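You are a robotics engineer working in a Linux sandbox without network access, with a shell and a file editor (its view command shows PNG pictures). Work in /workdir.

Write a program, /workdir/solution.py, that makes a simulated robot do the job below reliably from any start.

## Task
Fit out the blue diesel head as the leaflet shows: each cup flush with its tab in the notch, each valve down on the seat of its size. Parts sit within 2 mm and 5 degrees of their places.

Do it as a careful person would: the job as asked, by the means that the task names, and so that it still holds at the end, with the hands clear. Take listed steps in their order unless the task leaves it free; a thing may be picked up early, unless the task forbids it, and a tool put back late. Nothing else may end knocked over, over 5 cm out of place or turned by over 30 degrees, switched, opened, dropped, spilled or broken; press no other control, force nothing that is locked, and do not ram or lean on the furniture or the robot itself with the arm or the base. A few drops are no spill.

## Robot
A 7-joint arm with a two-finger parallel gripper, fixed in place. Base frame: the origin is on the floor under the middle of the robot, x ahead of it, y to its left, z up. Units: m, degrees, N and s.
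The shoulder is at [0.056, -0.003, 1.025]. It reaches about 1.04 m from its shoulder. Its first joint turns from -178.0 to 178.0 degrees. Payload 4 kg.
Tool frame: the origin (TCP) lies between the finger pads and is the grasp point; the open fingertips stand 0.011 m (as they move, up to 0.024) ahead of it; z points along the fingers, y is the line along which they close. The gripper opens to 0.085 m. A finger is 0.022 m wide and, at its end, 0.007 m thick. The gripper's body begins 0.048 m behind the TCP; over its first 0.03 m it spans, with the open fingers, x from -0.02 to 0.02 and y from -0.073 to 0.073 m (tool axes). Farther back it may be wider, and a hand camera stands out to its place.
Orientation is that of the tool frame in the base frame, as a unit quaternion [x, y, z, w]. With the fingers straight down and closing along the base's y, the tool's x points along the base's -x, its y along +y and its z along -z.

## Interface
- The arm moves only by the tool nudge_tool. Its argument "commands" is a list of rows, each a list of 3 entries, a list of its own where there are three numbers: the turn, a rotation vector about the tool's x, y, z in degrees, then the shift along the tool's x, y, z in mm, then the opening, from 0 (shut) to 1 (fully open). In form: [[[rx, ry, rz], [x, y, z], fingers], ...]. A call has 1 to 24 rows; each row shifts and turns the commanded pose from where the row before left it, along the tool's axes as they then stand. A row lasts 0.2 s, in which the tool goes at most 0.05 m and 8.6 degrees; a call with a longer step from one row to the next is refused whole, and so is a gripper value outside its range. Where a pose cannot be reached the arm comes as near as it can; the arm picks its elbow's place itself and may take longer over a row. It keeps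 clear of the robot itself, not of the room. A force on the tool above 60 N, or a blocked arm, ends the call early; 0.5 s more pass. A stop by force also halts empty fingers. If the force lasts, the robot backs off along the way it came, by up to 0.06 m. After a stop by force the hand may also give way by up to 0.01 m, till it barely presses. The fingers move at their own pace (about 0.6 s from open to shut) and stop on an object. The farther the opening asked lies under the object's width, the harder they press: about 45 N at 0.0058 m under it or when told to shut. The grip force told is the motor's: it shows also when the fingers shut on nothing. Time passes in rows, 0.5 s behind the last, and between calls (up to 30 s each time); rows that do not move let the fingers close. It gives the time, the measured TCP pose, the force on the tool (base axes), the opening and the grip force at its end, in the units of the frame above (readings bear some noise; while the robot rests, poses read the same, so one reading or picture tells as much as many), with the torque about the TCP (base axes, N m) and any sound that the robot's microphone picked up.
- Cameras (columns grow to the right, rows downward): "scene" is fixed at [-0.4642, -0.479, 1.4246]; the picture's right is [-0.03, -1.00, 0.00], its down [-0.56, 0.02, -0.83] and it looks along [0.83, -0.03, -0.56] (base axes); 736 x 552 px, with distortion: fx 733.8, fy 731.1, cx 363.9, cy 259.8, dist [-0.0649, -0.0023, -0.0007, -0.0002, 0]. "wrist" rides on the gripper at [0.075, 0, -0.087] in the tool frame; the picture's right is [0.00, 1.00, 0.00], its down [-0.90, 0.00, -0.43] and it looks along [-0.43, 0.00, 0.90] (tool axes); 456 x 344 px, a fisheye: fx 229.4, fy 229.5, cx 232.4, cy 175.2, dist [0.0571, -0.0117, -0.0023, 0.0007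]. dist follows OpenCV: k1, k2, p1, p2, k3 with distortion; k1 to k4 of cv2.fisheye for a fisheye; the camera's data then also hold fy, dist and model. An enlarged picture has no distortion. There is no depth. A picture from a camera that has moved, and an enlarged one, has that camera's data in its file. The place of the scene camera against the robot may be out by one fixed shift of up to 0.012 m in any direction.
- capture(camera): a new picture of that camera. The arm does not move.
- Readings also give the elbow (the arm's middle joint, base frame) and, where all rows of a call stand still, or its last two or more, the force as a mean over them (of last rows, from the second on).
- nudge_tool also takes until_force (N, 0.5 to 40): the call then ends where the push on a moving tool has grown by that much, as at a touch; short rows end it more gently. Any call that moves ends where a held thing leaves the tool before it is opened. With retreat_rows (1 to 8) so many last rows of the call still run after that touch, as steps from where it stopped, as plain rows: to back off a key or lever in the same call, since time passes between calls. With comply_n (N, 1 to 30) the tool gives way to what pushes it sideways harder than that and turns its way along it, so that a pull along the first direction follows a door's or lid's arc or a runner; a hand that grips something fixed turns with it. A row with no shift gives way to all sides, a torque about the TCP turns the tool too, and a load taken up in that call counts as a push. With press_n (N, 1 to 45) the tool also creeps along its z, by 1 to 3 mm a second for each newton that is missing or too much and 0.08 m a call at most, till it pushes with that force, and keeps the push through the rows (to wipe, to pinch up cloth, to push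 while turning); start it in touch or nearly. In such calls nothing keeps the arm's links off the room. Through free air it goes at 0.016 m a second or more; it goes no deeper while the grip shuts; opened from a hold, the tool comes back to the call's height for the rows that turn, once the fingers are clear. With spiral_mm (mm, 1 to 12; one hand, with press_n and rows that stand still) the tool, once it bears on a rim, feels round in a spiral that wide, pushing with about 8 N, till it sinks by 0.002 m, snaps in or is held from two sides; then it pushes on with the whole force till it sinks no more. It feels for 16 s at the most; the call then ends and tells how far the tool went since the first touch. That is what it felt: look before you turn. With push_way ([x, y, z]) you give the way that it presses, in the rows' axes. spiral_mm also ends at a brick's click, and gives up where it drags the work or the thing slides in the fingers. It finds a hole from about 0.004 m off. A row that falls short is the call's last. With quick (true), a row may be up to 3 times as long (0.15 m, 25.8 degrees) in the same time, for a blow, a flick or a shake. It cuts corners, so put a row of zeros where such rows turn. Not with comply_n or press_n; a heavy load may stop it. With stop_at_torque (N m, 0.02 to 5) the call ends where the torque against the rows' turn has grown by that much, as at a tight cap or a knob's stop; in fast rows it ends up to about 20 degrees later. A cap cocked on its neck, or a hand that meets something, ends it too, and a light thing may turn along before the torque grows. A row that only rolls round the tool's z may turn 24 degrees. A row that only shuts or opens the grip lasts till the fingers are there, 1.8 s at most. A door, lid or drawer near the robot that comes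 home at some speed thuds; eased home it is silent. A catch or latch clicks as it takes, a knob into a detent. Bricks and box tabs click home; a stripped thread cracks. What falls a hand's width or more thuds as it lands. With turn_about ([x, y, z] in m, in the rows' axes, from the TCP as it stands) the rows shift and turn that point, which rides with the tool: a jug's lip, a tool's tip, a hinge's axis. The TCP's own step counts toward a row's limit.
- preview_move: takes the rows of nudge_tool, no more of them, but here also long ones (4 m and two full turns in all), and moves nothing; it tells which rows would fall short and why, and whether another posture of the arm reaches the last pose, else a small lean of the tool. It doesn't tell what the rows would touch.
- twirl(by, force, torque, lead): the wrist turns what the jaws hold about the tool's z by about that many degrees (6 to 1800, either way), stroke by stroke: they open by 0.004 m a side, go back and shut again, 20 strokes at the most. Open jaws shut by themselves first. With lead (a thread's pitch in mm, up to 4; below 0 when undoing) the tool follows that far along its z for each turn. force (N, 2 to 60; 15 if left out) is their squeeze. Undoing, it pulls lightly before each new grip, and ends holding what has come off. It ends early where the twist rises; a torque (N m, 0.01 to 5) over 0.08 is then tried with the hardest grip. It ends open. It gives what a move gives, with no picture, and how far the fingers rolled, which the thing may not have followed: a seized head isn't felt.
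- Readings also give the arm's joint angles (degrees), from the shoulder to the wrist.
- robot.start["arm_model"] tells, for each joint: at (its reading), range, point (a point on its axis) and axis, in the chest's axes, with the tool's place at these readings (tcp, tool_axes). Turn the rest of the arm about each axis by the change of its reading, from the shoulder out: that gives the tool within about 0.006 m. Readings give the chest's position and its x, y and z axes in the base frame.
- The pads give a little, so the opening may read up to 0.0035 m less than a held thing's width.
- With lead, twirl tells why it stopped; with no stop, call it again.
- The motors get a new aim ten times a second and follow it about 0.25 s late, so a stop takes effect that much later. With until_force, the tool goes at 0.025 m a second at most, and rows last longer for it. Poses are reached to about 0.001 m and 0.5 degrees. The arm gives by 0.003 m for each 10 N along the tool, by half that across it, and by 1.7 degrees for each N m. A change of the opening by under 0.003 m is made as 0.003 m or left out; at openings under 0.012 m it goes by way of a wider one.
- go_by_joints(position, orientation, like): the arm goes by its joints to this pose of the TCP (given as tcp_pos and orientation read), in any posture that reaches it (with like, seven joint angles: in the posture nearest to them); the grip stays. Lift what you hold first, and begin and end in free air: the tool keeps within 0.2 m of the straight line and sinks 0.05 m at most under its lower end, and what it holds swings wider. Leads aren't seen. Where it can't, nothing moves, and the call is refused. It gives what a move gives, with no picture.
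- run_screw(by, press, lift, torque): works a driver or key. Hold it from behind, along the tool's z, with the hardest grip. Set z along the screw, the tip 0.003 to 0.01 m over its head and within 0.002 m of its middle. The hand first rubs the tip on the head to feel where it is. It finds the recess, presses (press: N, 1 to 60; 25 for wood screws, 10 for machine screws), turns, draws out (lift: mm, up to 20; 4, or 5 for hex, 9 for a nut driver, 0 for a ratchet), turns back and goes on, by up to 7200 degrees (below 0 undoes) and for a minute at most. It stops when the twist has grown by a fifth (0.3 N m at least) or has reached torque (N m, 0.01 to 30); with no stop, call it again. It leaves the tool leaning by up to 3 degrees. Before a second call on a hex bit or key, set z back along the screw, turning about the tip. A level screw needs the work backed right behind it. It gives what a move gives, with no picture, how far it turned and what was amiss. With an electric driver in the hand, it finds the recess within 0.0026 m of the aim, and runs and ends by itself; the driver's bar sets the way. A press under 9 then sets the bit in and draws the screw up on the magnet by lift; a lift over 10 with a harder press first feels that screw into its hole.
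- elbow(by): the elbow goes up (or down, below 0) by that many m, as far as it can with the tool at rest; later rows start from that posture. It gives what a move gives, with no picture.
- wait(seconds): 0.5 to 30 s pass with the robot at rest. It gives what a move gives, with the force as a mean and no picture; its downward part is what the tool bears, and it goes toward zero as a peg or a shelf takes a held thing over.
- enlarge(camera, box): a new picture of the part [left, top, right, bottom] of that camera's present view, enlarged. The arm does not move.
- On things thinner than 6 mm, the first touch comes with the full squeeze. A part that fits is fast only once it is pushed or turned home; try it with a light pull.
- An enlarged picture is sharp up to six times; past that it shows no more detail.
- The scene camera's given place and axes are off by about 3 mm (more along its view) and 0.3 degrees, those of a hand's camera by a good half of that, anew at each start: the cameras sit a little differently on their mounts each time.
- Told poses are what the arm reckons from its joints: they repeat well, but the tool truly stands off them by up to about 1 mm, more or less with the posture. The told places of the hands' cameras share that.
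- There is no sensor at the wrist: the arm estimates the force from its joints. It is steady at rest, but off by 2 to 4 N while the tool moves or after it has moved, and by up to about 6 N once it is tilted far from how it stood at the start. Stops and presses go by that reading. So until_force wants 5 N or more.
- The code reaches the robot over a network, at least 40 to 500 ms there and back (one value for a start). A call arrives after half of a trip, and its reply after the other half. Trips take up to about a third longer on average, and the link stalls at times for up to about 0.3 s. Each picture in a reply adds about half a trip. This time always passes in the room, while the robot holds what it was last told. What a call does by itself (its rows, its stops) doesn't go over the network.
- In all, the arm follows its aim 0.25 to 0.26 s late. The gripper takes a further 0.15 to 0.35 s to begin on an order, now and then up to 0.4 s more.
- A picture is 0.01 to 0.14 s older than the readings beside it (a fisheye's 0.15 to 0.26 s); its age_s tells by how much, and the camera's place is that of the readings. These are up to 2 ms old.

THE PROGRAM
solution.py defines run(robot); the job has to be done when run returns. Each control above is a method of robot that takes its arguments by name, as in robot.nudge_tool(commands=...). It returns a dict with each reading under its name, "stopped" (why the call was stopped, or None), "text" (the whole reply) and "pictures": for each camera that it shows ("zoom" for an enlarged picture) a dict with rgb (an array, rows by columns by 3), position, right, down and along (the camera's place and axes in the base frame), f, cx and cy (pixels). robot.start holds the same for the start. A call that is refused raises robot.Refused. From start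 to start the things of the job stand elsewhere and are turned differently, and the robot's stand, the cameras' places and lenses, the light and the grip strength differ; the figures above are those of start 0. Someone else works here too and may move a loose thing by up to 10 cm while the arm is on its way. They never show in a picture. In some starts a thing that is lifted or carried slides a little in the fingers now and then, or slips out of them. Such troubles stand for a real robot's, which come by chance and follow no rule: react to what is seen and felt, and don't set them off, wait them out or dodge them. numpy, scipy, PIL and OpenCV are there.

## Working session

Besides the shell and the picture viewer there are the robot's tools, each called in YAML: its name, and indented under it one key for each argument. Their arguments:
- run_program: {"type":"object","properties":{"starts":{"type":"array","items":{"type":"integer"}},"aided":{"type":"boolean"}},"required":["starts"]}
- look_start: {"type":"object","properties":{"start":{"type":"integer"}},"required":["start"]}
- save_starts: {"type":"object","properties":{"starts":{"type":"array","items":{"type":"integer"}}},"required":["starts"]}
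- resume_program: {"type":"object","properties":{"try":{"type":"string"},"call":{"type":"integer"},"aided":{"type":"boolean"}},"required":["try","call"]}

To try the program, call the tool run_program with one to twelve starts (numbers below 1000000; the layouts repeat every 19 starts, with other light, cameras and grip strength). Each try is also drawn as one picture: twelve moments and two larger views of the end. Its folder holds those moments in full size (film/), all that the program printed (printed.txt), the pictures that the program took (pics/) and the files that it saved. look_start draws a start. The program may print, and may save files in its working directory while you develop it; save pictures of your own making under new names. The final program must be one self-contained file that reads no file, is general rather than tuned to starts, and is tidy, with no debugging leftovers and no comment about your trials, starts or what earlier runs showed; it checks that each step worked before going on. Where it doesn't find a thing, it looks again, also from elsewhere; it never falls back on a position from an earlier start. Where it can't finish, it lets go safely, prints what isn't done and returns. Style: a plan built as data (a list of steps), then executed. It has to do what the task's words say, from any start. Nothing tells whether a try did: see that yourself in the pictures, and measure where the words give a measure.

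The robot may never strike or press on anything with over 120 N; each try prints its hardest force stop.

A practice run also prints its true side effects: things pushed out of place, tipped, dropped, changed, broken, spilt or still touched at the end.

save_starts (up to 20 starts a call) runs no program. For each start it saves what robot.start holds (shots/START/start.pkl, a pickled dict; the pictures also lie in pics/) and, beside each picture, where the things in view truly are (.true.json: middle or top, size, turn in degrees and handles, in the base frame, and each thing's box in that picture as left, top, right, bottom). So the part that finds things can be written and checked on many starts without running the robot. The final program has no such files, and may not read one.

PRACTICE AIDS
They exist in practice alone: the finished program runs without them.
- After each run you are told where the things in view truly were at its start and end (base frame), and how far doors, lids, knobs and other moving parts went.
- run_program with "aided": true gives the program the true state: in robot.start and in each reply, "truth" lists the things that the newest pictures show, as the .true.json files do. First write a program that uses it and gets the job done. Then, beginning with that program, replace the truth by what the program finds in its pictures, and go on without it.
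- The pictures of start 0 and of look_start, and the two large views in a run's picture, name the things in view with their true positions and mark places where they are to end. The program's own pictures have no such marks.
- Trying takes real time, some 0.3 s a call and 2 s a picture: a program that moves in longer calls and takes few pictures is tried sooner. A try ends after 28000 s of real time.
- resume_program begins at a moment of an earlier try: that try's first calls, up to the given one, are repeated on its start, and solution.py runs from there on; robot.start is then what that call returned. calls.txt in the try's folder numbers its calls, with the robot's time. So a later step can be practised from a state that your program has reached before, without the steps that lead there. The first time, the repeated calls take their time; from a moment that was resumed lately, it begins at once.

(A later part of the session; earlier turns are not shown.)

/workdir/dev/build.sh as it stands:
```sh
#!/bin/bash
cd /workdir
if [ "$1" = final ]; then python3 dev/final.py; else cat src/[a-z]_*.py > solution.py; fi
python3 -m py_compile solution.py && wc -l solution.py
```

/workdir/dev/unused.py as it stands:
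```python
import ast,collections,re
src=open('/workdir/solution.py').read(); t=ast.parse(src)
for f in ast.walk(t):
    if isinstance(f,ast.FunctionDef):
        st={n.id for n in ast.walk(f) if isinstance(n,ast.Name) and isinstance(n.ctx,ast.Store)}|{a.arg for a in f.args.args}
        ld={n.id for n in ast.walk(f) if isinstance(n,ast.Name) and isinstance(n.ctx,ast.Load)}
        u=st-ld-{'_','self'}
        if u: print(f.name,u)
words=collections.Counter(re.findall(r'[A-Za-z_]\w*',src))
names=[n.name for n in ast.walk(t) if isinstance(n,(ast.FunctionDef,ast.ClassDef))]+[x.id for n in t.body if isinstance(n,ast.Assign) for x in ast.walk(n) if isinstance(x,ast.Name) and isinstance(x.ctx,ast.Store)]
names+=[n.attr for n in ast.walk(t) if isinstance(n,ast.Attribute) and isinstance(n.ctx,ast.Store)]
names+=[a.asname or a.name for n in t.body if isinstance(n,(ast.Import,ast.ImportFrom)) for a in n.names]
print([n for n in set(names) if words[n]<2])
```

```bash
cd /workdir && cat dev/exp_vdrop.py; for d in runs/037_start*; do echo == $d; grep -E "TUMBLED|LIES|FITTED|LOST|examined|TROUBLE" $d/log.txt | cut -c1-230; done
```

```text
def vtumble(job, kind, seed):
    hand = job.hand
    rng = np.random.default_rng(int(abs(job.robot.start["pictures"]["scene"]["f"]) * 1000) + seed)
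    job.misled, job.left, job.failed = [], [], []
    try:
        job.survey(SURVEYS[0])
        parts = job.room.upright[kind]
        if not parts: return
        move = job.approach(kind, min((job.plan(kind, p) for p in parts), key=lambda m: m.cost))
        job.pick(kind, move)
        plain = job.head @ level((CYLINDERS[move.cylinder] + np.sign(kind.place[0]) * 36 * MM, 28 * MM, 0), 90)
        goal = lifted(job.tool_for(kind, plain), kind.length + 28 * MM)
        way = hand.crossing(goal, job.deck + 40 * MM + kind.length)
        poses = hand.leg(hand.pose, way[0], 20 * MM) + list(way[1:])
        n = int(rng.integers(1, len(poses) + 1))
        hand.follow(poses[:n])
        at = carry(inverse(job.head), carry(hand.pose @ job.held, -UP * kind.length)) / MM + (0, 0, 115)
        hand.set_jaws(hand.width + 0.008); job.held = None
        hand.rest(10); hand.shift(UP * 0.03, 0.02)
        log("TUMBLED", n, len(poses), at.round())
        seen = {}
        
        for pt in SURVEYS[0][1:3]:
            job.travel(hand.lookout(carry(job.head, (*pt, -0.08)), job.deck + 0.1))
            for t in (job.robot.capture(camera="scene").get("truth") or []) + (job.robot.capture(camera="wrist").get("truth") or []):
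                if 'valve' in t['name'] and 'block' not in t['name'] and abs(t['tilt']) > 3:
                    seen[tuple(t['centre'])] = t
        for c, t in seen.items(): log("LIES", t['name'][:5], (carry(inverse(job.head), c) / MM + (0, 0, 115)).round(), t['tilt'], t['yaw'])
    except Trouble as t:
        log("TROUBLE in tumble", t); job.let_go(kind)
def tryfit(job, kind):
    try: job.fit(kind); log("FITTED")
    except (Trouble, Missing) as t: log("LOST", t); job.free[kind].pop()
PLAN = PLAN[:3] + [step for n, kind in enumerate((LARGE,) * 3 + (SMALL,) * 3) for step in [("tumble", vtumble, (kind, n)), ("fit", tryfit, (kind,))]]
_moves = Job.moves
def moves(self, kind):
    if len(self.room.upright[kind]) < len(self.free[kind]):
        for guess in self.fallen(kind)[:2]:
            part = self.examine(kind, guess)
            if part is not None: yield self.plan(kind, part)
        return
    yield from _moves(self, kind)
Job.moves = moves
== runs/037_start1
[35 75s] TUMBLED 13 14 [-23.  44. 150.]
[58 119s] examined large valve [ 272.94 -762.86  764.55] yaw 133.96 tilt 82.63 middle [ 240.25 -726.91  758.27] x [-0.09  0.09  0.99] 0.214 TRUE [0.129, -0.698, 0.749] yaw -133.0 tilt 0 top 0.758
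[67 129s] examined large valve [ 410.55 -482.26  761.17] yaw -50.13 tilt 78.84 middle [ 440.86 -519.58  751.69] x [ 0.12 -0.15  0.98] 0.005 TRUE [0.346, -0.436, 0.795] yaw -142.0 tilt 0 top 0.844
[101 194s] FITTED
[120 234s] TUMBLED 11 11 [ 36.  27. 149.]
[126 238s] LIES large [ 16.  46. 126.] 81 146.000
[143 276s] examined large valve [ 403.12 -479.09  753.58] yaw -48.25 tilt 86.51 middle [ 436.07 -515.23  750.59] x [ 0.04 -0.05  1.  ] 0.003 TRUE [0.346, -0.436, 0.795] yaw -142.0 tilt 0 top 0.844
[152 288s] examined large valve [ 189.72 -670.24  765.32] yaw -46.88 tilt 86.71 middle [ 227.   -701.92  762.51] x [ 0.04 -0.04  1.  ] 0.249 TRUE [0.135, -0.632, 0.749] yaw -72.0 tilt 0 top 0.758
[173 344s] examined large valve [ 228.87 -563.65  755.43] yaw 113.02 tilt 81.20 middle [ 209.14 -519.43  747.93] x [-0.06  0.14  0.99] 0.769 TRUE [0.191, -0.549, 0.749] yaw -96.0 tilt 0 top 0.758
[182 356s] examined large valve [ 228.56 -563.51  755.03] yaw 115.95 tilt 81.15 middle [ 208.85 -519.29  747.49] x [-0.07  0.14  0.99] 0.775 TRUE [0.191, -0.549, 0.749] yaw -96.0 tilt 0 top 0.758
[182 356s] LOST no large valve was found that the hand can take
[207 417s] examined large valve [ 228.88 -563.73  755.46] yaw 113.02 tilt 81.19 middle [ 209.13 -519.52  747.95] x [-0.06  0.14  0.99] 0.771 TRUE [0.191, -0.549, 0.749] yaw -96.0 tilt 0 top 0.758
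[216 430s] examined large valve [ 228.35 -563.92  756.01] yaw 112.01 tilt 81.47 middle [ 208.49 -519.72  748.74] x [-0.06  0.14  0.99] 0.782 TRUE [0.191, -0.549, 0.749] yaw -96.0 tilt 0 top 0.758
[237 487s] examined large valve [ 228.57 -564.    756.08] yaw 114.99 tilt 81.43 middle [ 208.73 -519.8   748.78] x [-0.06  0.14  0.99] 0.769 TRUE [0.191, -0.549, 0.749] yaw -96.0 tilt 0 top 0.758
[246 500s] examined large valve [ 228.99 -563.49  755.4 ] yaw 114.00 tilt 81.20 middle [ 209.26 -519.27  747.91] x [-0.06  0.14  0.99] 0.770 TRUE [0.191, -0.549, 0.749] yaw -96.0 tilt 0 top 0.758
[246 500s] LOST no large valve was found that the hand can take
[265 538s] TUMBLED 1 15 [146. 115.  71.]
[271 542s] LIES large [43. 83. 49.] 180 163.000
[271 542s] LIES large [-14. 156.  11.] 81 100.000
[302 597s] FITTED
[321 635s] TUMBLED 5 13 [ 99. 175. 151.]
[327 639s] LIES large [43. 83. 49.] 180 163.000
[327 639s] LIES large [-14. 156.  11.] 81 100.000
[357 693s] FITTED
[376 727s] TUMBLED 1 9 [ 37. 128.  70.]
[382 732s] LIES large [43. 83. 49.] 180 163.000
[382 732s] LIES large [-14. 156.  11.] 81 100.000
[414 785s] FITTED
== runs/037_start10
[35 72s] TUMBLED 13 14 [-23.  43. 148.]
[41 76s] LIES large [-62.  33. 126.] 81 154.000
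[58 112s] examined large valve [ 271.85 -766.57  761.62] yaw 134.39 tilt 83.97 middle [ 239.02 -730.57  756.48] x [-0.07  0.08  0.99] 0.158 TRUE [0.257, -0.642, 0.866] yaw 154.0 tilt 81 top 0.898
[67 121s] examined large valve [ 374.62 -467.42  756.22] yaw -40.29 tilt 78.23 middle [ 410.03 -499.78  746.23] x [ 0.16 -0.13  0.98] 0.173 TRUE [0.347, -0.445, 0.795] yaw -144.0 tilt 0 top 0.844
[88 173s] examined large valve [ 168.95 -673.74  752.07] yaw -45.78 tilt 78.01 middle [ 202.99 -707.48  741.89] x [ 0.14 -0.15  0.98] 0.356 TRUE [0.122, -0.593, 0.749] yaw -152.0 tilt 0 top 0.758
[97 181s] examined large valve [ 182.94 -687.88  755.34] yaw -46.17 tilt 83.40 middle [ 217.41 -722.25  749.7 ] x [ 0.08 -0.08  0.99] 0.385 TRUE [0.122, -0.593, 0.749] yaw -152.0 tilt 0 top 0.758
[97 181s] LOST no large valve was found that the hand can take
[116 218s] TUMBLED 12 12 [-43.  27. 149.]
[122 223s] LIES large [-63.  40. 126.] 81 170.000
[122 223s] LIES large [   0.  132. -729.] 81 -95.000
[139 257s] examined large valve [ 373.93 -466.19  749.74] yaw -41.90 tilt 82.73 middle [ 408.95 -499.9   743.55] x [ 0.09 -0.08  0.99] 0.196 TRUE [0.347, -0.445, 0.795] yaw -144.0 tilt 0 top 0.844
[148 269s] examined large valve [ 186.75 -668.85  767.12] yaw -40.05 tilt 89.61 middle [ 220.46 -704.41  766.79] x [ 0.01 -0.    1.  ] 0.311 TRUE [0.123, -0.593, 0.749] yaw -153.0 tilt 0 top 0.758
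[169 320s] examined large valve [ 164.84 -676.91  758.71] yaw -46.16 tilt 83.29 middle [ 199.47 -711.1   752.98] x [ 0.08 -0.08  0.99] 0.290 TRUE [0.123, -0.593, 0.749] yaw -153.0 tilt 0 top 0.758
[178 328s] examined large valve [ 183.35 -687.53  754.92] yaw -46.04 tilt 82.27 middle [ 217.58 -721.96  748.33] x [ 0.09 -0.1   0.99] 0.395 TRUE [0.123, -0.593, 0.749] yaw -153.0 tilt 0 top 0.758
[178 328s] LOST no large valve was found that the hand can take
[198 366s] TUMBLED 11 11 [-44.  27. 150.]
[204 371s] LIES large [-182.  145.   10.] 82 119.000
[204 371s] LIES large [-101.  125.   49.] 180 103.000
[204 371s] LIES large [   0.  132. -729.] 81 -95.000
[221 408s] examined large valve [ 373.06 -469.    759.19] yaw -40.00 tilt 81.63 middle [ 410.03 -500.36  752.06] x [ 0.11 -0.09  0.99] 0.210 TRUE [0.347, -0.445, 0.795] yaw -144.0 tilt 0 top 0.844
[230 419s] examined large valve [ 271.53 -766.73  762.07] yaw 134.92 tilt 85.42 middle [ 239.18 -730.13  758.16] x [-0.06  0.06  1.  ] 0.176 TRUE [0.164, -0.605, 0.789] yaw 103.0 tilt 180 top 0.838
[251 470s] examined large valve [ 166.66 -674.59  756.11] yaw -46.51 tilt 77.07 middle [ 198.49 -710.19  745.15] x [ 0.15 -0.16  0.97] 0.305 TRUE [0.093, -0.648, 0.75] yaw 119.0 tilt 82 top 0.779
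[260 480s] examined large valve [ 199.29 -687.49  765.91] yaw -46.22 tilt 78.72 middle [ 231.75 -722.93  756.33] x [ 0.14 -0.14  0.98] 0.131 TRUE [0.093, -0.648, 0.75] yaw 119.0 tilt 82 top 0.779
[260 480s] LOST no large valve was found that the hand can take
[279 515s] TUMBLED 1 15 [140. 107.  71.]
[285 519s] LIES large [-182.  145.   10.] 82 119.000
[285 519s] LIES large [-101.  125.   49.] 180 103.000
[285 519s] LIES large [   0.  132. -729.] 81 -95.000
[316 569s] FITTED
[337 605s] TUMBLED 4 12 [ 94. 169. 131.]
[343 609s] LIES large [-182.  145.   10.] 82 119.000
[343 609s] LIES large [-101.  125.   49.] 180 103.000
[343 609s] LIES large [   0.  132. -729.] 81 -95.000
[376 660s] FITTED
[397 694s] TUMBLED 1 9 [ 30. 123.  71.]
[403 698s] LIES large [-182.  145.   10.] 82 119.000
[403 698s] LIES large [-101.  125.   49.] 180 103.000
[403 698s] LIES large [   0.  132. -729.] 81 -95.000
[438 750s] FITTED
== runs/037_start13
[35 70s] TUMBLED 11 12 [-21.  40. 149.]
[41 74s] LIES large [  1. 163.   9.] 82 -179.000
[58 112s] examined large valve [ 203.81 -444.49  752.11] yaw -82.19 tilt 87.71 middle [ 209.22 -493.15  750.15] x [ 0.01 -0.04  1.  ] 0.448 TRUE [0.211, -0.505, 0.75] yaw -179.0 tilt 82 top 0.782
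[61 122s] TROUBLE it is not where it was seen
[80 165s] examined large valve [ 407.68 -483.19  759.53] yaw -52.07 tilt 66.44 middle [ 432.15 -520.86  739.95] x [ 0.25 -0.32  0.92] 0.008 TRUE [0.38, -0.438, 0.795] yaw -153.0 tilt 0 top 0.844
[89 177s] examined large valve [ 197.31 -687.47  756.65] yaw -43.98 tilt 82.41 middle [ 232.17 -721.28  750.18] x [ 0.1  -0.09  0.99] 0.368 TRUE [0.149, -0.629, 0.749] yaw -175.0 tilt 0 top 0.758
[110 230s] examined large valve [ 222.82 -554.07  756.46] yaw 101.00 tilt 82.18 middle [ 213.61 -506.41  749.79] x [-0.03  0.13  0.99] 0.739 TRUE [0.198, -0.57, 0.749] yaw -87.0 tilt 0 top 0.758
[119 241s] examined large valve [ 222.46 -554.19  757.42] yaw 99.03 tilt 81.39 middle [ 213.62 -506.56  750.08] x [-0.02  0.15  0.99] 0.714 TRUE [0.198, -0.57, 0.749] yaw -87.0 tilt 0 top 0.758
[119 241s] LOST no large valve was found that the hand can take
[138 279s] TUMBLED 12 12 [-45.  29. 149.]
[144 284s] LIES large [  1. 163.   9.] 82 -179.000
[144 284s] LIES large [-68.  -1. 125.] 81 -171.000
[161 319s] examined large valve [ 219.29 -542.97  753.86] yaw 98.90 tilt 82.97 middle [ 210.95 -495.06  747.86] x [-0.02  0.12  0.99] 0.514 TRUE [0.198, -0.57, 0.749] yaw -87.0 tilt 0 top 0.758
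[170 329s] examined large valve [ 480.79 -552.51  764.66] yaw 140.32 tilt 84.64 middle [ 444.08 -520.38  760.08] x [-0.07  0.06  1.  ] 0.057 TRUE [0.38, -0.438, 0.795] yaw -153.0 tilt 0 top 0.844
[191 381s] examined large valve [ 223.2  -554.48  756.55] yaw 99.05 tilt 80.92 middle [ 214.41 -506.9   748.82] x [-0.02  0.16  0.99] 0.710 TRUE [0.198, -0.57, 0.749] yaw -87.0 tilt 0 top 0.758
[200 392s] examined large valve [ 190.07 -672.08  761.96] yaw -48.11 tilt 87.29 middle [ 227.68 -703.4   759.64] x [ 0.03 -0.04  1.  ] 0.233 TRUE [0.149, -0.629, 0.749] yaw -175.0 tilt 0 top 0.758
[200 392s] LOST no large valve was found that the hand can take
[219 432s] TUMBLED 15 15 [-45.  28. 151.]
[225 437s] LIES large [  1. 163.   9.] 82 -179.000
[225 437s] LIES large [-176.   87.   10.] 81 -40.000
[225 437s] LIES large [-83.  16. 125.] 81 -19.000
[242 471s] examined large valve [ 183.68 -643.52  759.61] yaw -134.13 tilt 79.42 middle [ 149.57 -677.53  750.62] x [-0.13 -0.13  0.98] 0.715 TRUE [0.147, -0.629, 0.749] yaw -175.0 tilt 0 top 0.758
[251 481s] examined large valve [ 184.31 -642.68  759.89] yaw -134.12 tilt 79.20 middle [ 150.32 -676.77  750.71] x [-0.13 -0.13  0.98] 0.671 TRUE [0.147, -0.629, 0.749] yaw -175.0 tilt 0 top 0.758
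[272 534s] examined large valve [ 188.83 -641.31  757.93] yaw -136.01 tilt 80.91 middle [ 153.82 -674.7   750.19] x [-0.11 -0.11  0.99] 0.666 TRUE [0.147, -0.629, 0.749] yaw -175.0 tilt 0 top 0.758
[281 545s] examined large valve [ 222.53 -554.44  755.55] yaw 99.04 tilt 81.02 middle [ 213.87 -506.82  747.9 ] x [-0.02  0.15  0.99] 0.706 TRUE [0.198, -0.57, 0.749] yaw -87.0 tilt 0 top 0.758
[281 545s] LOST no large valve was found that the hand can take
[300 579s] TUMBLED 1 15 [133. 159.  71.]
[306 583s] LIES large [  1. 163.   9.] 82 -179.000
[306 583s] LIES large [-176.   87.   10.] 81 -40.000
[306 583s] LIES large [-83.  16. 125.] 81 -19.000
[340 637s] FITTED
[359 672s] TUMBLED 4 10 [ 64. 124. 131.]
[365 676s] LIES large [  1. 163.   9.] 82 -179.000
[365 676s] LIES large [-176.   87.   10.] 81 -40.000
[365 676s] LIES large [-49. -11. 124.] 82 53.000
[396 725s] FITTED
[415 759s] TUMBLED 1 10 [169.  91.  71.]
[421 762s] LIES large [  1. 163.   9.] 82 -179.000
[421 762s] LIES large [-176.   87.   10.] 81 -40.000
[421 762s] LIES large [-54. -11. 124.] 82 56.000
[454 815s] FITTED
== runs/037_start3
[35 76s] TUMBLED 14 15 [-22.  44. 150.]
[41 81s] LIES large [-213.  133.   21.] 90 -66.000
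[58 120s] examined large valve [ 273.96 -766.91  757.42] yaw 133.75 tilt 78.94 middle [ 241.87 -731.1   748.01] x [-0.13  0.14  0.98] 0.201 TRUE [0.096, -0.677, 0.749] yaw -42.0 tilt 0 top 0.758
[67 130s] examined large valve [ 467.16 -542.87  757.39] yaw 142.04 tilt 81.20 middle [ 428.3  -513.97  749.89] x [-0.12  0.09  0.99] 0.091 TRUE [0.325, -0.438, 0.795] yaw -133.0 tilt 0 top 0.844
[88 187s] examined large valve [ 186.26 -674.08  760.52] yaw -47.44 tilt 87.07 middle [ 221.67 -707.86  758.02] x [ 0.03 -0.04  1.  ] 0.249 TRUE [0.096, -0.677, 0.749] yaw -42.0 tilt 0 top 0.758
[97 198s] examined large valve [ 200.84 -686.18  762.73] yaw -44.36 tilt 80.57 middle [ 232.55 -722.66  754.7 ] x [ 0.12 -0.11  0.99] 0.233 TRUE [0.096, -0.677, 0.749] yaw -42.0 tilt 0 top 0.758
[97 198s] LOST no large valve was found that the hand can take
[122 255s] TUMBLED 41 43 [-46.  52. 154.]
[128 261s] LIES large [-213.  133.   21.] 90 -66.000
[128 261s] LIES large [-40.   6. 126.] 81 42.000
[145 299s] examined large valve [ 466.95 -544.87  754.28] yaw 141.99 tilt 81.77 middle [ 428.36 -515.51  747.27] x [-0.11  0.09  0.99] 0.074 TRUE [0.325, -0.438, 0.795] yaw -133.0 tilt 0 top 0.844
[154 311s] examined large valve [ 267.3  -763.65  768.37] yaw 134.15 tilt 82.72 middle [ 235.37 -727.    762.17] x [-0.09  0.09  0.99] 0.220 TRUE [0.291, -0.645, 0.866] yaw 42.0 tilt 81 top 0.897
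[175 366s] examined large valve [ 187.7  -673.34  758.47] yaw -46.59 tilt 86.93 middle [ 221.86 -708.37  755.84] x [ 0.04 -0.04  1.  ] 0.264 TRUE [0.096, -0.677, 0.749] yaw -42.0 tilt 0 top 0.758
[184 377s] examined large valve [ 201.04 -686.3   762.48] yaw -44.37 tilt 80.69 middle [ 232.73 -722.82  754.56] x [ 0.12 -0.11  0.99] 0.249 TRUE [0.096, -0.677, 0.749] yaw -42.0 tilt 0 top 0.758
[184 377s] LOST no large valve was found that the hand can take
[203 420s] TUMBLED 13 13 [-43.  27. 151.]
[209 425s] LIES large [-60.  39. 128.] 85 150.000
[209 425s] LIES large [-213.  133.   21.] 90 -66.000
[209 425s] LIES large [-42.   5. 125.] 82 45.000
[226 461s] examined large valve [ 200.93 -686.67  756.91] yaw -46.26 tilt 79.26 middle [ 233.09 -722.49  747.78] x [ 0.13 -0.13  0.98] 0.244 TRUE [0.096, -0.677, 0.749] yaw -42.0 tilt 0 top 0.758
[235 472s] examined large valve [ 473.33 -553.86  756.09] yaw 138.17 tilt 79.68 middle [ 436.44 -522.82  747.31] x [-0.13  0.12  0.98] 0.031 TRUE [0.362, -0.397, 0.795] yaw -133.0 tilt 0 top 0.844
[256 526s] examined large valve [ 187.37 -673.49  758.81] yaw -45.89 tilt 87.25 middle [ 221.15 -708.91  756.46] x [ 0.03 -0.03  1.  ] 0.289 TRUE [0.096, -0.677, 0.749] yaw -42.0 tilt 0 top 0.758
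[265 537s] examined large valve [ 467.12 -544.91  757.17] yaw 140.05 tilt 80.29 middle [ 429.77 -514.28  748.91] x [-0.13  0.11  0.99] 0.061 TRUE [0.362, -0.397, 0.795] yaw -133.0 tilt 0 top 0.844
[265 537s] LOST no large valve was found that the hand can take
[284 575s] TUMBLED 1 16 [127. 183.  71.]
[290 579s] LIES large [-60.  39. 128.] 85 150.000
[290 579s] LIES large [-213.  133.   21.] 90 -66.000
[290 579s] LIES large [-42.   5. 125.] 82 45.000
[324 638s] FITTED
[343 675s] TUMBLED 4 11 [ 74. 128. 130.]
[349 679s] LIES large [-59.  39. 128.] 85 152.000
[349 679s] LIES large [-213.  133.   21.] 90 -66.000
[349 679s] LIES large [-42.   5. 125.] 82 45.000
[384 738s] FITTED
[403 774s] TUMBLED 1 12 [184. 131.  71.]
[409 778s] LIES large [-59.  39. 128.] 85 152.000
[409 778s] LIES large [-213.  133.   21.] 90 -66.000
[409 778s] LIES large [-41.   5. 125.] 82 45.000
[440 832s] FITTED
== runs/037_start6
[36 75s] TUMBLED 15 16 [-22.  41. 151.]
[42 80s] LIES large [-97.  95.  49.] 180 -1.000
[59 118s] examined large valve [ 266.02 -757.62  761.24] yaw 133.92 tilt 85.21 middle [ 232.21 -722.39  757.15] x [-0.06  0.06  1.  ] 0.271 TRUE [0.189, -0.623, 0.789] yaw -1.0 tilt 180 top 0.838
[68 128s] examined large valve [ 391.29 -469.96  756.71] yaw -50.25 tilt 87.35 middle [ 425.34 -505.12  754.44] x [ 0.03 -0.04  1.  ] 0.094 TRUE [0.335, -0.427, 0.795] yaw -137.0 tilt 0 top 0.844
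[89 183s] examined large valve [ 190.23 -671.21  761.12] yaw -46.12 tilt 85.88 middle [ 224.35 -706.21  757.59] x [ 0.05 -0.05  1.  ] 0.273 TRUE [0.151, -0.605, 0.749] yaw -139.0 tilt 0 top 0.758
[98 193s] examined large valve [ 255.34 -765.46  761.6 ] yaw 175.66 tilt 89.93 middle [ 220.61 -730.89  761.54] x [-0.  0.  1.] 0.345 TRUE [0.106, -0.675, 0.749] yaw -70.0 tilt 0 top 0.758
[98 193s] LOST no large valve was found that the hand can take
[117 234s] TUMBLED 13 13 [-44.  29. 150.]
[123 239s] LIES large [-24.  92.  49.] 180 -95.000
[123 239s] LIES large [-97.  95.  49.] 180 -1.000
[140 275s] examined large valve [ 476.56 -556.29  754.67] yaw 140.80 tilt 72.14 middle [ 439.15 -528.43  739.64] x [-0.24  0.19  0.95] 0.027 TRUE [0.375, -0.389, 0.795] yaw -137.0 tilt 0 top 0.844
[149 287s] examined large valve [ 265.51 -758.48  762.53] yaw 133.77 tilt 82.07 middle [ 233.32 -722.16  755.77] x [-0.1   0.1   0.99] 0.198 TRUE [0.189, -0.623, 0.789] yaw -1.0 tilt 180 top 0.838
[170 340s] examined large valve [ 168.91 -679.5   754.95] yaw -46.80 tilt 86.50 middle [ 203.58 -713.99  751.96] x [ 0.04 -0.04  1.  ] 0.311 TRUE [0.106, -0.675, 0.749] yaw -70.0 tilt 0 top 0.758
[179 349s] examined large valve [ 258.25 -768.15  757.03] yaw -44.87 tilt 94.04 middle [ 223.6  -733.68  760.48] x [ 0.05 -0.05  1.  ] 0.337 TRUE [0.106, -0.675, 0.749] yaw -70.0 tilt 0 top 0.758
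[179 349s] LOST no large valve was found that the hand can take
[199 394s] TUMBLED 24 24 [-44.  28. 149.]
[205 399s] LIES large [-24.  92.  49.] 180 -95.000
[205 399s] LIES large [-97.  95.  49.] 180 -1.000
[205 399s] LIES large [-28.   7. 119.] 89 -69.000
[222 436s] examined large valve [ 197.32 -683.71  757.79] yaw -45.93 tilt 82.46 middle [ 230.19 -719.48  751.36] x [ 0.09 -0.09  0.99] 0.140 TRUE [0.151, -0.605, 0.749] yaw -139.0 tilt 0 top 0.758
[231 446s] examined large valve [ 391.35 -470.11  756.93] yaw -50.19 tilt 87.22 middle [ 425.45 -505.21  754.55] x [ 0.03 -0.04  1.  ] 0.090 TRUE [0.375, -0.389, 0.795] yaw -137.0 tilt 0 top 0.844
[252 498s] examined large valve [ 190.93 -671.9   758.85] yaw -44.21 tilt 84.90 middle [ 226.45 -705.38  754.5 ] x [ 0.06 -0.06  1.  ] 0.283 TRUE [0.151, -0.605, 0.749] yaw -139.0 tilt 0 top 0.758
[261 508s] examined large valve [ 198.61 -684.29  758.03] yaw -46.07 tilt 81.76 middle [ 231.18 -720.22  751.01] x [ 0.1  -0.1   0.99] 0.140 TRUE [0.151, -0.605, 0.749] yaw -139.0 tilt 0 top 0.758
[261 508s] LOST no large valve was found that the hand can take
[280 545s] TUMBLED 1 16 [147. 183.  70.]
[286 549s] LIES large [-24.  92.  49.] 180 -95.000
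[286 549s] LIES large [-97.  95.  49.] 180 -1.000
[286 549s] LIES large [-28.   7. 119.] 89 -69.000
[320 605s] FITTED
[339 641s] TUMBLED 4 11 [ 90. 132. 131.]
[345 645s] LIES large [-24.  92.  49.] 180 -95.000
[345 645s] LIES large [-97.  95.  49.] 180 -1.000
[345 645s] LIES large [-28.   7. 119.] 89 -69.000
[377 698s] FITTED
[396 732s] TUMBLED 1 12 [200. 127.  71.]
[402 737s] LIES large [-24.  92.  49.] 180 -95.000
[402 737s] LIES large [-97.  95.  49.] 180 -1.000
[402 737s] LIES large [-17.  18. 119.] 89 -87.000
[434 790s] FITTED
```

```bash
cd /workdir && dev/build.sh final && awk 'length>120' solution.py && python3 dev/unused.py; cat dev/t81.py; cat dev/ev.sh; cat dev/ev2.sh
```

```text
1682 solution.py
['run']
from lib import *
import os
for d in sorted(glob.glob('/workdir/runs/'+sys.argv[1]+'*')):
    run=os.path.basename(d); C,mount,head=setup(run); L=logof(run); seq=''
    for l in L:
        if '] gripped' in l: g=nums(l.split('gripped')[1]); seq+={18:'E',28:'c'}.get(round(g[0]*1000),'?')
        if '] LOW' in l: low=l.split('LOW')[1]
        if 'held thing left' in l and 'NOTE' in l:
            seq+='!'; n=int(l[1:].split()[0]); r=C[n][2]
            print(run,n,'w',g[0],'row',re.search(r'row (\d+)',l).group(1),len(C[n][1]['commands']),'at',(carry(inverse(head),r['tcp_pos'])*1000+(0,0,115)).round(),'lean %.0f'%lean_of(toolpose(C,n)),r['force'],low[:110])
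    mx=max(np.linalg.norm(c[2]['force']) for c in C if 'force' in c[2])
    print(run,seq,'max force %.1f'%mx, 'stops', [c[2]['stopped'][:60] for c in C if c[2].get('stopped') and 'until' not in str(c[1].keys()) and 'left the' not in c[2]['stopped'] and 'press_n' not in c[1]])
#!/bin/bash
for r in /workdir/runs/$1*; do echo == $r; grep -E "${2:-TUMB|TROUB|brass|lying|examined|plan.*(inf|336|[0-9][0-9]$)|set down|left|measure fallen|NOTE|!|spiral}" $r/log.txt | sed 's/  */ /g; s/\.\([0-9]\)[0-9]* /.\1 /g' | cut -c1-${3:-210}; done
#!/bin/bash
for r in /workdir/runs/$1*; do echo == $(basename $r); grep -E "TUMB|TROUB|AT |plan.*[1-9][0-9]+$|NOTE|! " $r/log.txt | sed -E 's/ +/ /g; s/([0-9])\.[0-9]*/\1/g; s/ [0-9]+s\]/]/; s/plan \[[^]]*\] yaw -?[0-9]+ /plan /; s/ 420$//; s/grip [0-9]+/g/' | cut -c1-90 | tr '\n' '|'; echo; done
```

run_program:
  starts: [140,141,142,143,144,145,146,147,148,149]

```text
start 140: the program ran to its end; ended at 608 s after 350 calls; force stops 0; side effects: none; picture: runs/038_start140/film.png
truly, at the start (base frame, m): large intake valve middle [0.331, -0.45, 0.795], turned -130.0 degrees; small exhaust valve middle [0.367, -0.408, 0.795], turned -130.0 degrees; precombustion cup middle [0.175, -0.501, 0.749], turned -101.0 degrees; large intake valve middle [0.325, -0.373, 0.795], turned -130.0 degrees; small exhaust valve middle [0.296, -0.492, 0.795], turned -130.0 degrees; precombustion cup middle [0.13, -0.728, 0.749], turned -180.0 degrees; large intake valve middle [0.255, -0.457, 0.795], turned -130.0 degrees; small exhaust valve middle [0.29, -0.415, 0.795], turned -130.0 degrees; precombustion cup middle [0.151, -0.639, 0.749], turned -108.0 degrees; valve block middle [0.311, -0.433, 0.76], turned -130.0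 degrees
truly, at the end (base frame, m): large intake valve middle [0.403, -0.561, 0.806], turned -170.0 degrees; small exhaust valve middle [0.376, -0.588, 0.806], turned -151.0 degrees; precombustion cup middle [0.305, -0.602, 0.846], turned -133.0 degrees; large intake valve middle [0.347, -0.618, 0.806], turned 180.0 degrees; small exhaust valve middle [0.319, -0.645, 0.806], turned -150.0 degrees; precombustion cup middle [0.361, -0.545, 0.846], turned -136.0 degrees; large intake valve middle [0.29, -0.674, 0.806], turned -150.0 degrees; small exhaust valve middle [0.263, -0.702, 0.806], turned -149.0 degrees; precombustion cup middle [0.249, -0.658, 0.846], turned -134.0 degrees; leaflet middle [0.465, -0.744, 0.873], turned -133.0 degrees; valve block middle [0.311, -0.432, 0.76], turned -130.0 degrees
All cups and valves are fitted.

start 141: the program ran to its end; ended at 562 s after 340 calls; force stops 0; side effects: none; picture: runs/038_start141/film.png
truly, at the start (base frame, m): large intake valve middle [0.345, -0.441, 0.795], turned -128.0 degrees; small exhaust valve middle [0.379, -0.398, 0.795], turned -128.0 degrees; precombustion cup middle [0.236, -0.555, 0.749], turned -111.0 degrees; large intake valve middle [0.337, -0.364, 0.795], turned -128.0 degrees; small exhaust valve middle [0.311, -0.484, 0.795], turned -128.0 degrees; precombustion cup middle [0.15, -0.613, 0.749], turned -170.0 degrees; large intake valve middle [0.269, -0.45, 0.795], turned -128.0 degrees; small exhaust valve middle [0.303, -0.407, 0.795], turned -128.0 degrees; precombustion cup middle [0.068, -0.705, 0.749], turned -96.0 degrees
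truly, at the end (base frame, m): large intake valve middle [0.404, -0.561, 0.806], turned -132.0 degrees; small exhaust valve middle [0.376, -0.589, 0.806], turned 178.0 degrees; precombustion cup middle [0.249, -0.658, 0.846], turned -135.0 degrees; large intake valve middle [0.29, -0.674, 0.806], turned 180.0 degrees; small exhaust valve middle [0.319, -0.645, 0.806], turned -150.0 degrees; precombustion cup middle [0.362, -0.545, 0.846], turned -137.0 degrees; large intake valve middle [0.347, -0.618, 0.806], turned -141.0 degrees; small exhaust valve middle [0.263, -0.702, 0.806], turned -148.0 degrees; precombustion cup middle [0.305, -0.602, 0.846], turned -133.0 degrees; leaflet middle [0.447, -0.763, 0.873], turned -136.0 degrees; valve block middle [0.324, -0.424, 0.76], turned -128.0 degrees
All cups and valves are fitted.

start 142: the program ran to its end; ended at 500 s after 341 calls; force stops 0; side effects: none; picture: runs/038_start142/film.png
truly, at the start (base frame, m): large intake valve middle [0.318, -0.448, 0.795], turned -134.0 degrees; small exhaust valve middle [0.356, -0.409, 0.795], turned -134.0 degrees; precombustion cup middle [0.184, -0.517, 0.749], turned -77.0 degrees; large intake valve middle [0.318, -0.371, 0.795], turned -134.0 degrees; small exhaust valve middle [0.28, -0.488, 0.795], turned -134.0 degrees; precombustion cup middle [0.224, -0.557, 0.749], turned -136.0 degrees; large intake valve middle [0.241, -0.45, 0.795], turned -134.0 degrees; small exhaust valve middle [0.279, -0.411, 0.795], turned -134.0 degrees; precombustion cup middle [0.106, -0.696, 0.749], turned -93.0 degrees; valve block middle [0.299, -0.429, 0.76], turned -134.0 degrees
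truly, at the end (base frame, m): large intake valve middle [0.404, -0.561, 0.806], turned -164.0 degrees; small exhaust valve middle [0.376, -0.589, 0.806], turned -150.0 degrees; precombustion cup middle [0.361, -0.545, 0.846], turned -135.0 degrees; large intake valve middle [0.347, -0.618, 0.806], turned -175.0 degrees; small exhaust valve middle [0.319, -0.645, 0.806], turned -150.0 degrees; precombustion cup middle [0.248, -0.659, 0.846], turned -136.0 degrees; large intake valve middle [0.29, -0.674, 0.806], turned -147.0 degrees; small exhaust valve middle [0.263, -0.702, 0.806], turned -157.0 degrees; precombustion cup middle [0.305, -0.602, 0.846], turned -132.0 degrees; leaflet middle [0.476, -0.73, 0.873], turned -138.0 degrees; valve block middle [0.299, -0.429, 0.76], turned -134.0 degrees
All cups and valves are fitted.

start 143: the program ran to its end; ended at 516 s after 359 calls; force stops 0; side effects: none; picture: runs/038_start143/film.png
truly, at the start (base frame, m): large intake valve middle [0.303, -0.478, 0.795], turned -144.0 degrees; small exhaust valve middle [0.347, -0.446, 0.795], turned -144.0 degrees; precombustion cup middle [0.16, -0.555, 0.749], turned -105.0 degrees; large intake valve middle [0.315, -0.402, 0.795], turned -144.0 degrees; small exhaust valve middle [0.259, -0.511, 0.795], turned -144.0 degrees; precombustion cup middle [0.122, -0.593, 0.749], turned -152.0 degrees; large intake valve middle [0.227, -0.467, 0.795], turned -144.0 degrees; small exhaust valve middle [0.271, -0.435, 0.795], turned -144.0 degrees; precombustion cup middle [0.073, -0.638, 0.749], turned -44.0 degrees
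truly, at the end (base frame, m): large intake valve middle [0.347, -0.618, 0.806], turned -178.0 degrees; small exhaust valve middle [0.263, -0.702, 0.806], turned 179.0 degrees; precombustion cup middle [0.361, -0.545, 0.846], turned -136.0 degrees; large intake valve middle [0.29, -0.674, 0.806], turned 180.0 degrees; small exhaust valve middle [0.376, -0.589, 0.806], turned -146.0 degrees; precombustion cup middle [0.305, -0.602, 0.846], turned -138.0 degrees; large intake valve middle [0.403, -0.561, 0.806], turned -131.0 degrees; small exhaust valve middle [0.319, -0.645, 0.806], turned -175.0 degrees; precombustion cup middle [0.248, -0.658, 0.846], turned -134.0 degrees; leaflet middle [0.448, -0.752, 0.873], turned -133.0 degrees; valve block middle [0.287, -0.456, 0.76], turned -144.0 degrees
All cups and valves are fitted.

start 144: the program ran to its end; ended at 495 s after 353 calls; force stops 0; side effects: none; picture: runs/038_start144/film.png
truly, at the start (base frame, m): large intake valve middle [0.324, -0.453, 0.795], turned -144.0 degrees; small exhaust valve middle [0.368, -0.421, 0.795], turned -144.0 degrees; precombustion cup middle [0.218, -0.576, 0.749], turned -99.0 degrees; large intake valve middle [0.336, -0.377, 0.795], turned -144.0 degrees; small exhaust valve middle [0.279, -0.486, 0.795], turned -144.0 degrees; precombustion cup middle [0.143, -0.56, 0.749], turned -134.0 degrees; large intake valve middle [0.247, -0.442, 0.795], turned -144.0 degrees; small exhaust valve middle [0.292, -0.41, 0.795], turned -144.0 degrees; precombustion cup middle [0.109, -0.692, 0.749], turned -98.0 degrees; valve block middle [0.308, -0.432, 0.76], turned -144.0 degrees
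truly, at the end (base frame, m): large intake valve middle [0.403, -0.561, 0.806], turned 164.0 degrees; small exhaust valve middle [0.376, -0.589, 0.806], turned 180.0 degrees; precombustion cup middle [0.248, -0.658, 0.846], turned -133.0 degrees; large intake valve middle [0.29, -0.674, 0.806], turned -177.0 degrees; small exhaust valve middle [0.319, -0.645, 0.806], turned -177.0 degrees; precombustion cup middle [0.305, -0.602, 0.846], turned -133.0 degrees; large intake valve middle [0.347, -0.618, 0.806], turned 153.0 degrees; small exhaust valve middle [0.263, -0.702, 0.806], turned 180.0 degrees; precombustion cup middle [0.361, -0.545, 0.846], turned -137.0 degrees; leaflet middle [0.467, -0.743, 0.873], turned -135.0 degrees; valve block middle [0.308, -0.432, 0.76], turned -144.0 degrees
All cups and valves are fitted.

start 145: the program ran to its end; ended at 610 s after 367 calls; force stops 0; side effects: none; picture: runs/038_start145/film.png
truly, at the start (base frame, m): large intake valve middle [0.32, -0.445, 0.795], turned -141.0 degrees; small exhaust valve middle [0.363, -0.41, 0.795], turned -141.0 degrees; precombustion cup middle [0.148, -0.719, 0.749], turned -120.0 degrees; large intake valve middle [0.329, -0.368, 0.795], turned -141.0 degrees; small exhaust valve middle [0.277, -0.479, 0.795], turned -141.0 degrees; precombustion cup middle [0.247, -0.551, 0.749], turned -166.0 degrees; large intake valve middle [0.243, -0.437, 0.795], turned -141.0 degrees; small exhaust valve middle [0.286, -0.403, 0.795], turned -141.0 degrees; precombustion cup middle [0.151, -0.605, 0.749], turned -107.0 degrees
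truly, at the end (base frame, m): large intake valve middle [0.347, -0.617, 0.806], turned -167.0 degrees; small exhaust valve middle [0.376, -0.589, 0.806], turned -160.0 degrees; precombustion cup middle [0.248, -0.659, 0.846], turned -136.0 degrees; large intake valve middle [0.29, -0.674, 0.806], turned -170.0 degrees; small exhaust valve middle [0.319, -0.645, 0.806], turned -159.0 degrees; precombustion cup middle [0.361, -0.545, 0.846], turned -136.0 degrees; large intake valve middle [0.403, -0.561, 0.806], turned 108.0 degrees; small exhaust valve middle [0.263, -0.702, 0.806], turned -176.0 degrees; precombustion cup middle [0.305, -0.602, 0.846], turned -132.0 degrees; leaflet middle [0.449, -0.754, 0.873], turned -133.0 degrees; valve block middle [0.303, -0.424, 0.76], turned -141.0 degrees
All cups and valves are fitted.

start 146: the program ran to its end; ended at 551 s after 367 calls; force stops 0; side effects: none; picture: runs/038_start146/film.png
truly, at the start (base frame, m): large intake valve middle [0.331, -0.463, 0.795], turned -153.0 degrees; small exhaust valve middle [0.38, -0.438, 0.795], turned -153.0 degrees; precombustion cup middle [0.198, -0.569, 0.749], turned -88.0 degrees; large intake valve middle [0.355, -0.39, 0.795], turned -153.0 degrees; small exhaust valve middle [0.283, -0.488, 0.795], turned -153.0 degrees; precombustion cup middle [0.149, -0.629, 0.749], turned -175.0 degrees; large intake valve middle [0.258, -0.44, 0.795], turned -153.0 degrees; small exhaust valve middle [0.307, -0.415, 0.795], turned -153.0 degrees; precombustion cup middle [0.116, -0.768, 0.749], turned -43.0 degrees
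truly, at the end (base frame, m): large intake valve middle [0.29, -0.674, 0.806], turned -168.0 degrees; small exhaust valve middle [0.376, -0.589, 0.806], turned -151.0 degrees; precombustion cup middle [0.248, -0.658, 0.846], turned -134.0 degrees; large intake valve middle [0.404, -0.561, 0.806], turned -153.0 degrees; small exhaust valve middle [0.319, -0.645, 0.806], turned -175.0 degrees; precombustion cup middle [0.361, -0.545, 0.846], turned -136.0 degrees; large intake valve middle [0.347, -0.618, 0.806], turned -160.0 degrees; small exhaust valve middle [0.263, -0.702, 0.806], turned -177.0 degrees; precombustion cup middle [0.305, -0.602, 0.846], turned -134.0 degrees; leaflet middle [0.458, -0.744, 0.873], turned -135.0 degrees; valve block middle [0.319, -0.439, 0.76], turned -153.0 degrees
All cups and valves are fitted.

start 147: the program ran to its end; ended at 514 s after 354 calls; force stops 0; side effects: none; picture: runs/038_start147/film.png
truly, at the start (base frame, m): large intake valve middle [0.36, -0.432, 0.795], turned -134.0 degrees; small exhaust valve middle [0.398, -0.393, 0.795], turned -134.0 degrees; precombustion cup middle [0.229, -0.549, 0.749], turned -112.0 degrees; large intake valve middle [0.36, -0.355, 0.795], turned -134.0 degrees; small exhaust valve middle [0.321, -0.472, 0.795], turned -134.0 degrees; precombustion cup middle [0.127, -0.715, 0.749], turned 179.0 degrees; large intake valve middle [0.283, -0.434, 0.795], turned -134.0 degrees; small exhaust valve middle [0.321, -0.395, 0.795], turned -134.0 degrees; precombustion cup middle [0.133, -0.581, 0.749], turned -95.0 degrees; valve block middle [0.341, -0.414, 0.76], turned -134.0 degrees
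truly, at the end (base frame, m): large intake valve middle [0.347, -0.618, 0.806], turned -170.0 degrees; small exhaust valve middle [0.376, -0.589, 0.806], turned -164.0 degrees; precombustion cup middle [0.248, -0.658, 0.846], turned -135.0 degrees; large intake valve middle [0.29, -0.674, 0.806], turned 180.0 degrees; small exhaust valve middle [0.263, -0.702, 0.806], turned -136.0 degrees; precombustion cup middle [0.362, -0.545, 0.846], turned -136.0 degrees; large intake valve middle [0.404, -0.561, 0.806], turned -154.0 degrees; small exhaust valve middle [0.319, -0.645, 0.806], turned -152.0 degrees; precombustion cup middle [0.305, -0.602, 0.846], turned -132.0 degrees; leaflet middle [0.476, -0.725, 0.873], turned -137.0 degrees; valve block middle [0.34, -0.413, 0.76], turned -134.0 degrees
cup: the arm was stopped on its way: stopped in row 5: the held thing left the tool; the commanded pose is now the measured one; trying again
All cups and valves are fitted.

start 148: the program ran to its end; ended at 544 s after 346 calls; force stops 0; side effects: none; picture: runs/038_start148/film.png
truly, at the start (base frame, m): large intake valve middle [0.355, -0.451, 0.795], turned -136.0 degrees; small exhaust valve middle [0.395, -0.413, 0.795], turned -136.0 degrees; precombustion cup middle [0.253, -0.516, 0.749], turned -124.0 degrees; large intake valve middle [0.357, -0.374, 0.795], turned -136.0 degrees; small exhaust valve middle [0.315, -0.489, 0.795], turned -136.0 degrees; precombustion cup middle [0.152, -0.631, 0.749], turned -126.0 degrees; large intake valve middle [0.278, -0.45, 0.795], turned -136.0 degrees; small exhaust valve middle [0.318, -0.412, 0.795], turned -136.0 degrees; precombustion cup middle [0.177, -0.562, 0.749],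 turned -87.0 degrees; valve block middle [0.336, -0.431, 0.76], turned -136.0 degrees
truly, at the end (base frame, m): large intake valve middle [0.347, -0.618, 0.806], turned 107.0 degrees; small exhaust valve middle [0.319, -0.645, 0.806], turned -168.0 degrees; precombustion cup middle [0.248, -0.658, 0.846], turned -132.0 degrees; large intake valve middle [0.29, -0.674, 0.806], turned -159.0 degrees; small exhaust valve middle [0.376, -0.589, 0.806], turned -134.0 degrees; precombustion cup middle [0.362, -0.545, 0.846], turned -133.0 degrees; large intake valve middle [0.404, -0.561, 0.806], turned 115.0 degrees; small exhaust valve middle [0.263, -0.702, 0.806], turned -138.0 degrees; precombustion cup middle [0.305, -0.602, 0.846], turned -137.0 degrees; leaflet middle [0.464, -0.736, 0.873], turned -135.0 degrees; valve block middle [0.336, -0.431, 0.76], turned -136.0 degrees
All cups and valves are fitted.

start 149: the program ran to its end; ended at 641 s after 379 calls; force stops 0; side effects: none; picture: runs/038_start149/film.png
truly, at the start (base frame, m): large intake valve middle [0.357, -0.444, 0.795], turned -134.0 degrees; small exhaust valve middle [0.395, -0.404, 0.795], turned -134.0 degrees; precombustion cup middle [0.205, -0.534, 0.749], turned -114.0 degrees; large intake valve middle [0.356, -0.367, 0.795], turned -134.0 degrees; small exhaust valve middle [0.319, -0.484, 0.795], turned -134.0 degrees; precombustion cup middle [0.118, -0.609, 0.749], turned -130.0 degrees; large intake valve middle [0.28, -0.447, 0.795], turned -134.0 degrees; small exhaust valve middle [0.318, -0.407, 0.795], turned -134.0 degrees; precombustion cup middle [0.121, -0.788, 0.749], turned -65.0 degrees; valve block middle [0.337, -0.425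, 0.76], turned -134.0 degrees
truly, at the end (base frame, m): large intake valve middle [0.404, -0.561, 0.806], turned -38.0 degrees; small exhaust valve middle [0.319, -0.645, 0.806], turned 180.0 degrees; precombustion cup middle [0.362, -0.545, 0.846], turned -134.0 degrees; large intake valve middle [0.29, -0.674, 0.806], turned -176.0 degrees; small exhaust valve middle [0.376, -0.588, 0.806], turned -137.0 degrees; precombustion cup middle [0.305, -0.601, 0.846], turned -133.0 degrees; large intake valve middle [0.347, -0.618, 0.806], turned 95.0 degrees; small exhaust valve middle [0.263, -0.702, 0.806], turned -155.0 degrees; precombustion cup middle [0.248, -0.658, 0.846], turned -136.0 degrees; leaflet middle [0.483, -0.724, 0.873], turned -137.0 degrees; valve block middle [0.337, -0.425, 0.76], turned -134.0 degrees
All cups and valves are fitted.
```

```bash
cd /workdir && cp solution.py bak/final_v3.py && rm -rf bak/src_v3 && cp -r src bak/src_v3 && for d in runs/038_start*; do echo $d $(grep -c . $d/printed.txt); done; grep -h "left the tool" runs/03[3468]_start*/printed.txt | cut -c1-90 | sort | uniq -c
```

```text
runs/038_start140 1
runs/038_start141 1
runs/038_start142 1
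runs/038_start143 1
runs/038_start144 1
runs/038_start145 1
runs/038_start146 1
runs/038_start147 2
runs/038_start148 1
runs/038_start149 1
      1 cup: the arm was stopped on its way: stopped in row 10: the held thing left the tool; the 
      1 cup: the arm was stopped on its way: stopped in row 17: the held thing left the tool; the 
      3 cup: the arm was stopped on its way: stopped in row 5: the held thing left the tool; the c
      1 cup: the arm was stopped on its way: stopped in row 6: the held thing left the tool; the c
      1 cup: the arm was stopped on its way: stopped in row 7: the held thing left the tool; the c
      1 cup: the arm was stopped on its way: stopped in row 9: the held thing left the tool; the c
      1 large valve: the arm was stopped on its way: stopped in row 16: the held thing left the to
      1 large valve: the arm was stopped on its way: stopped in row 5: the held thing left the too
```

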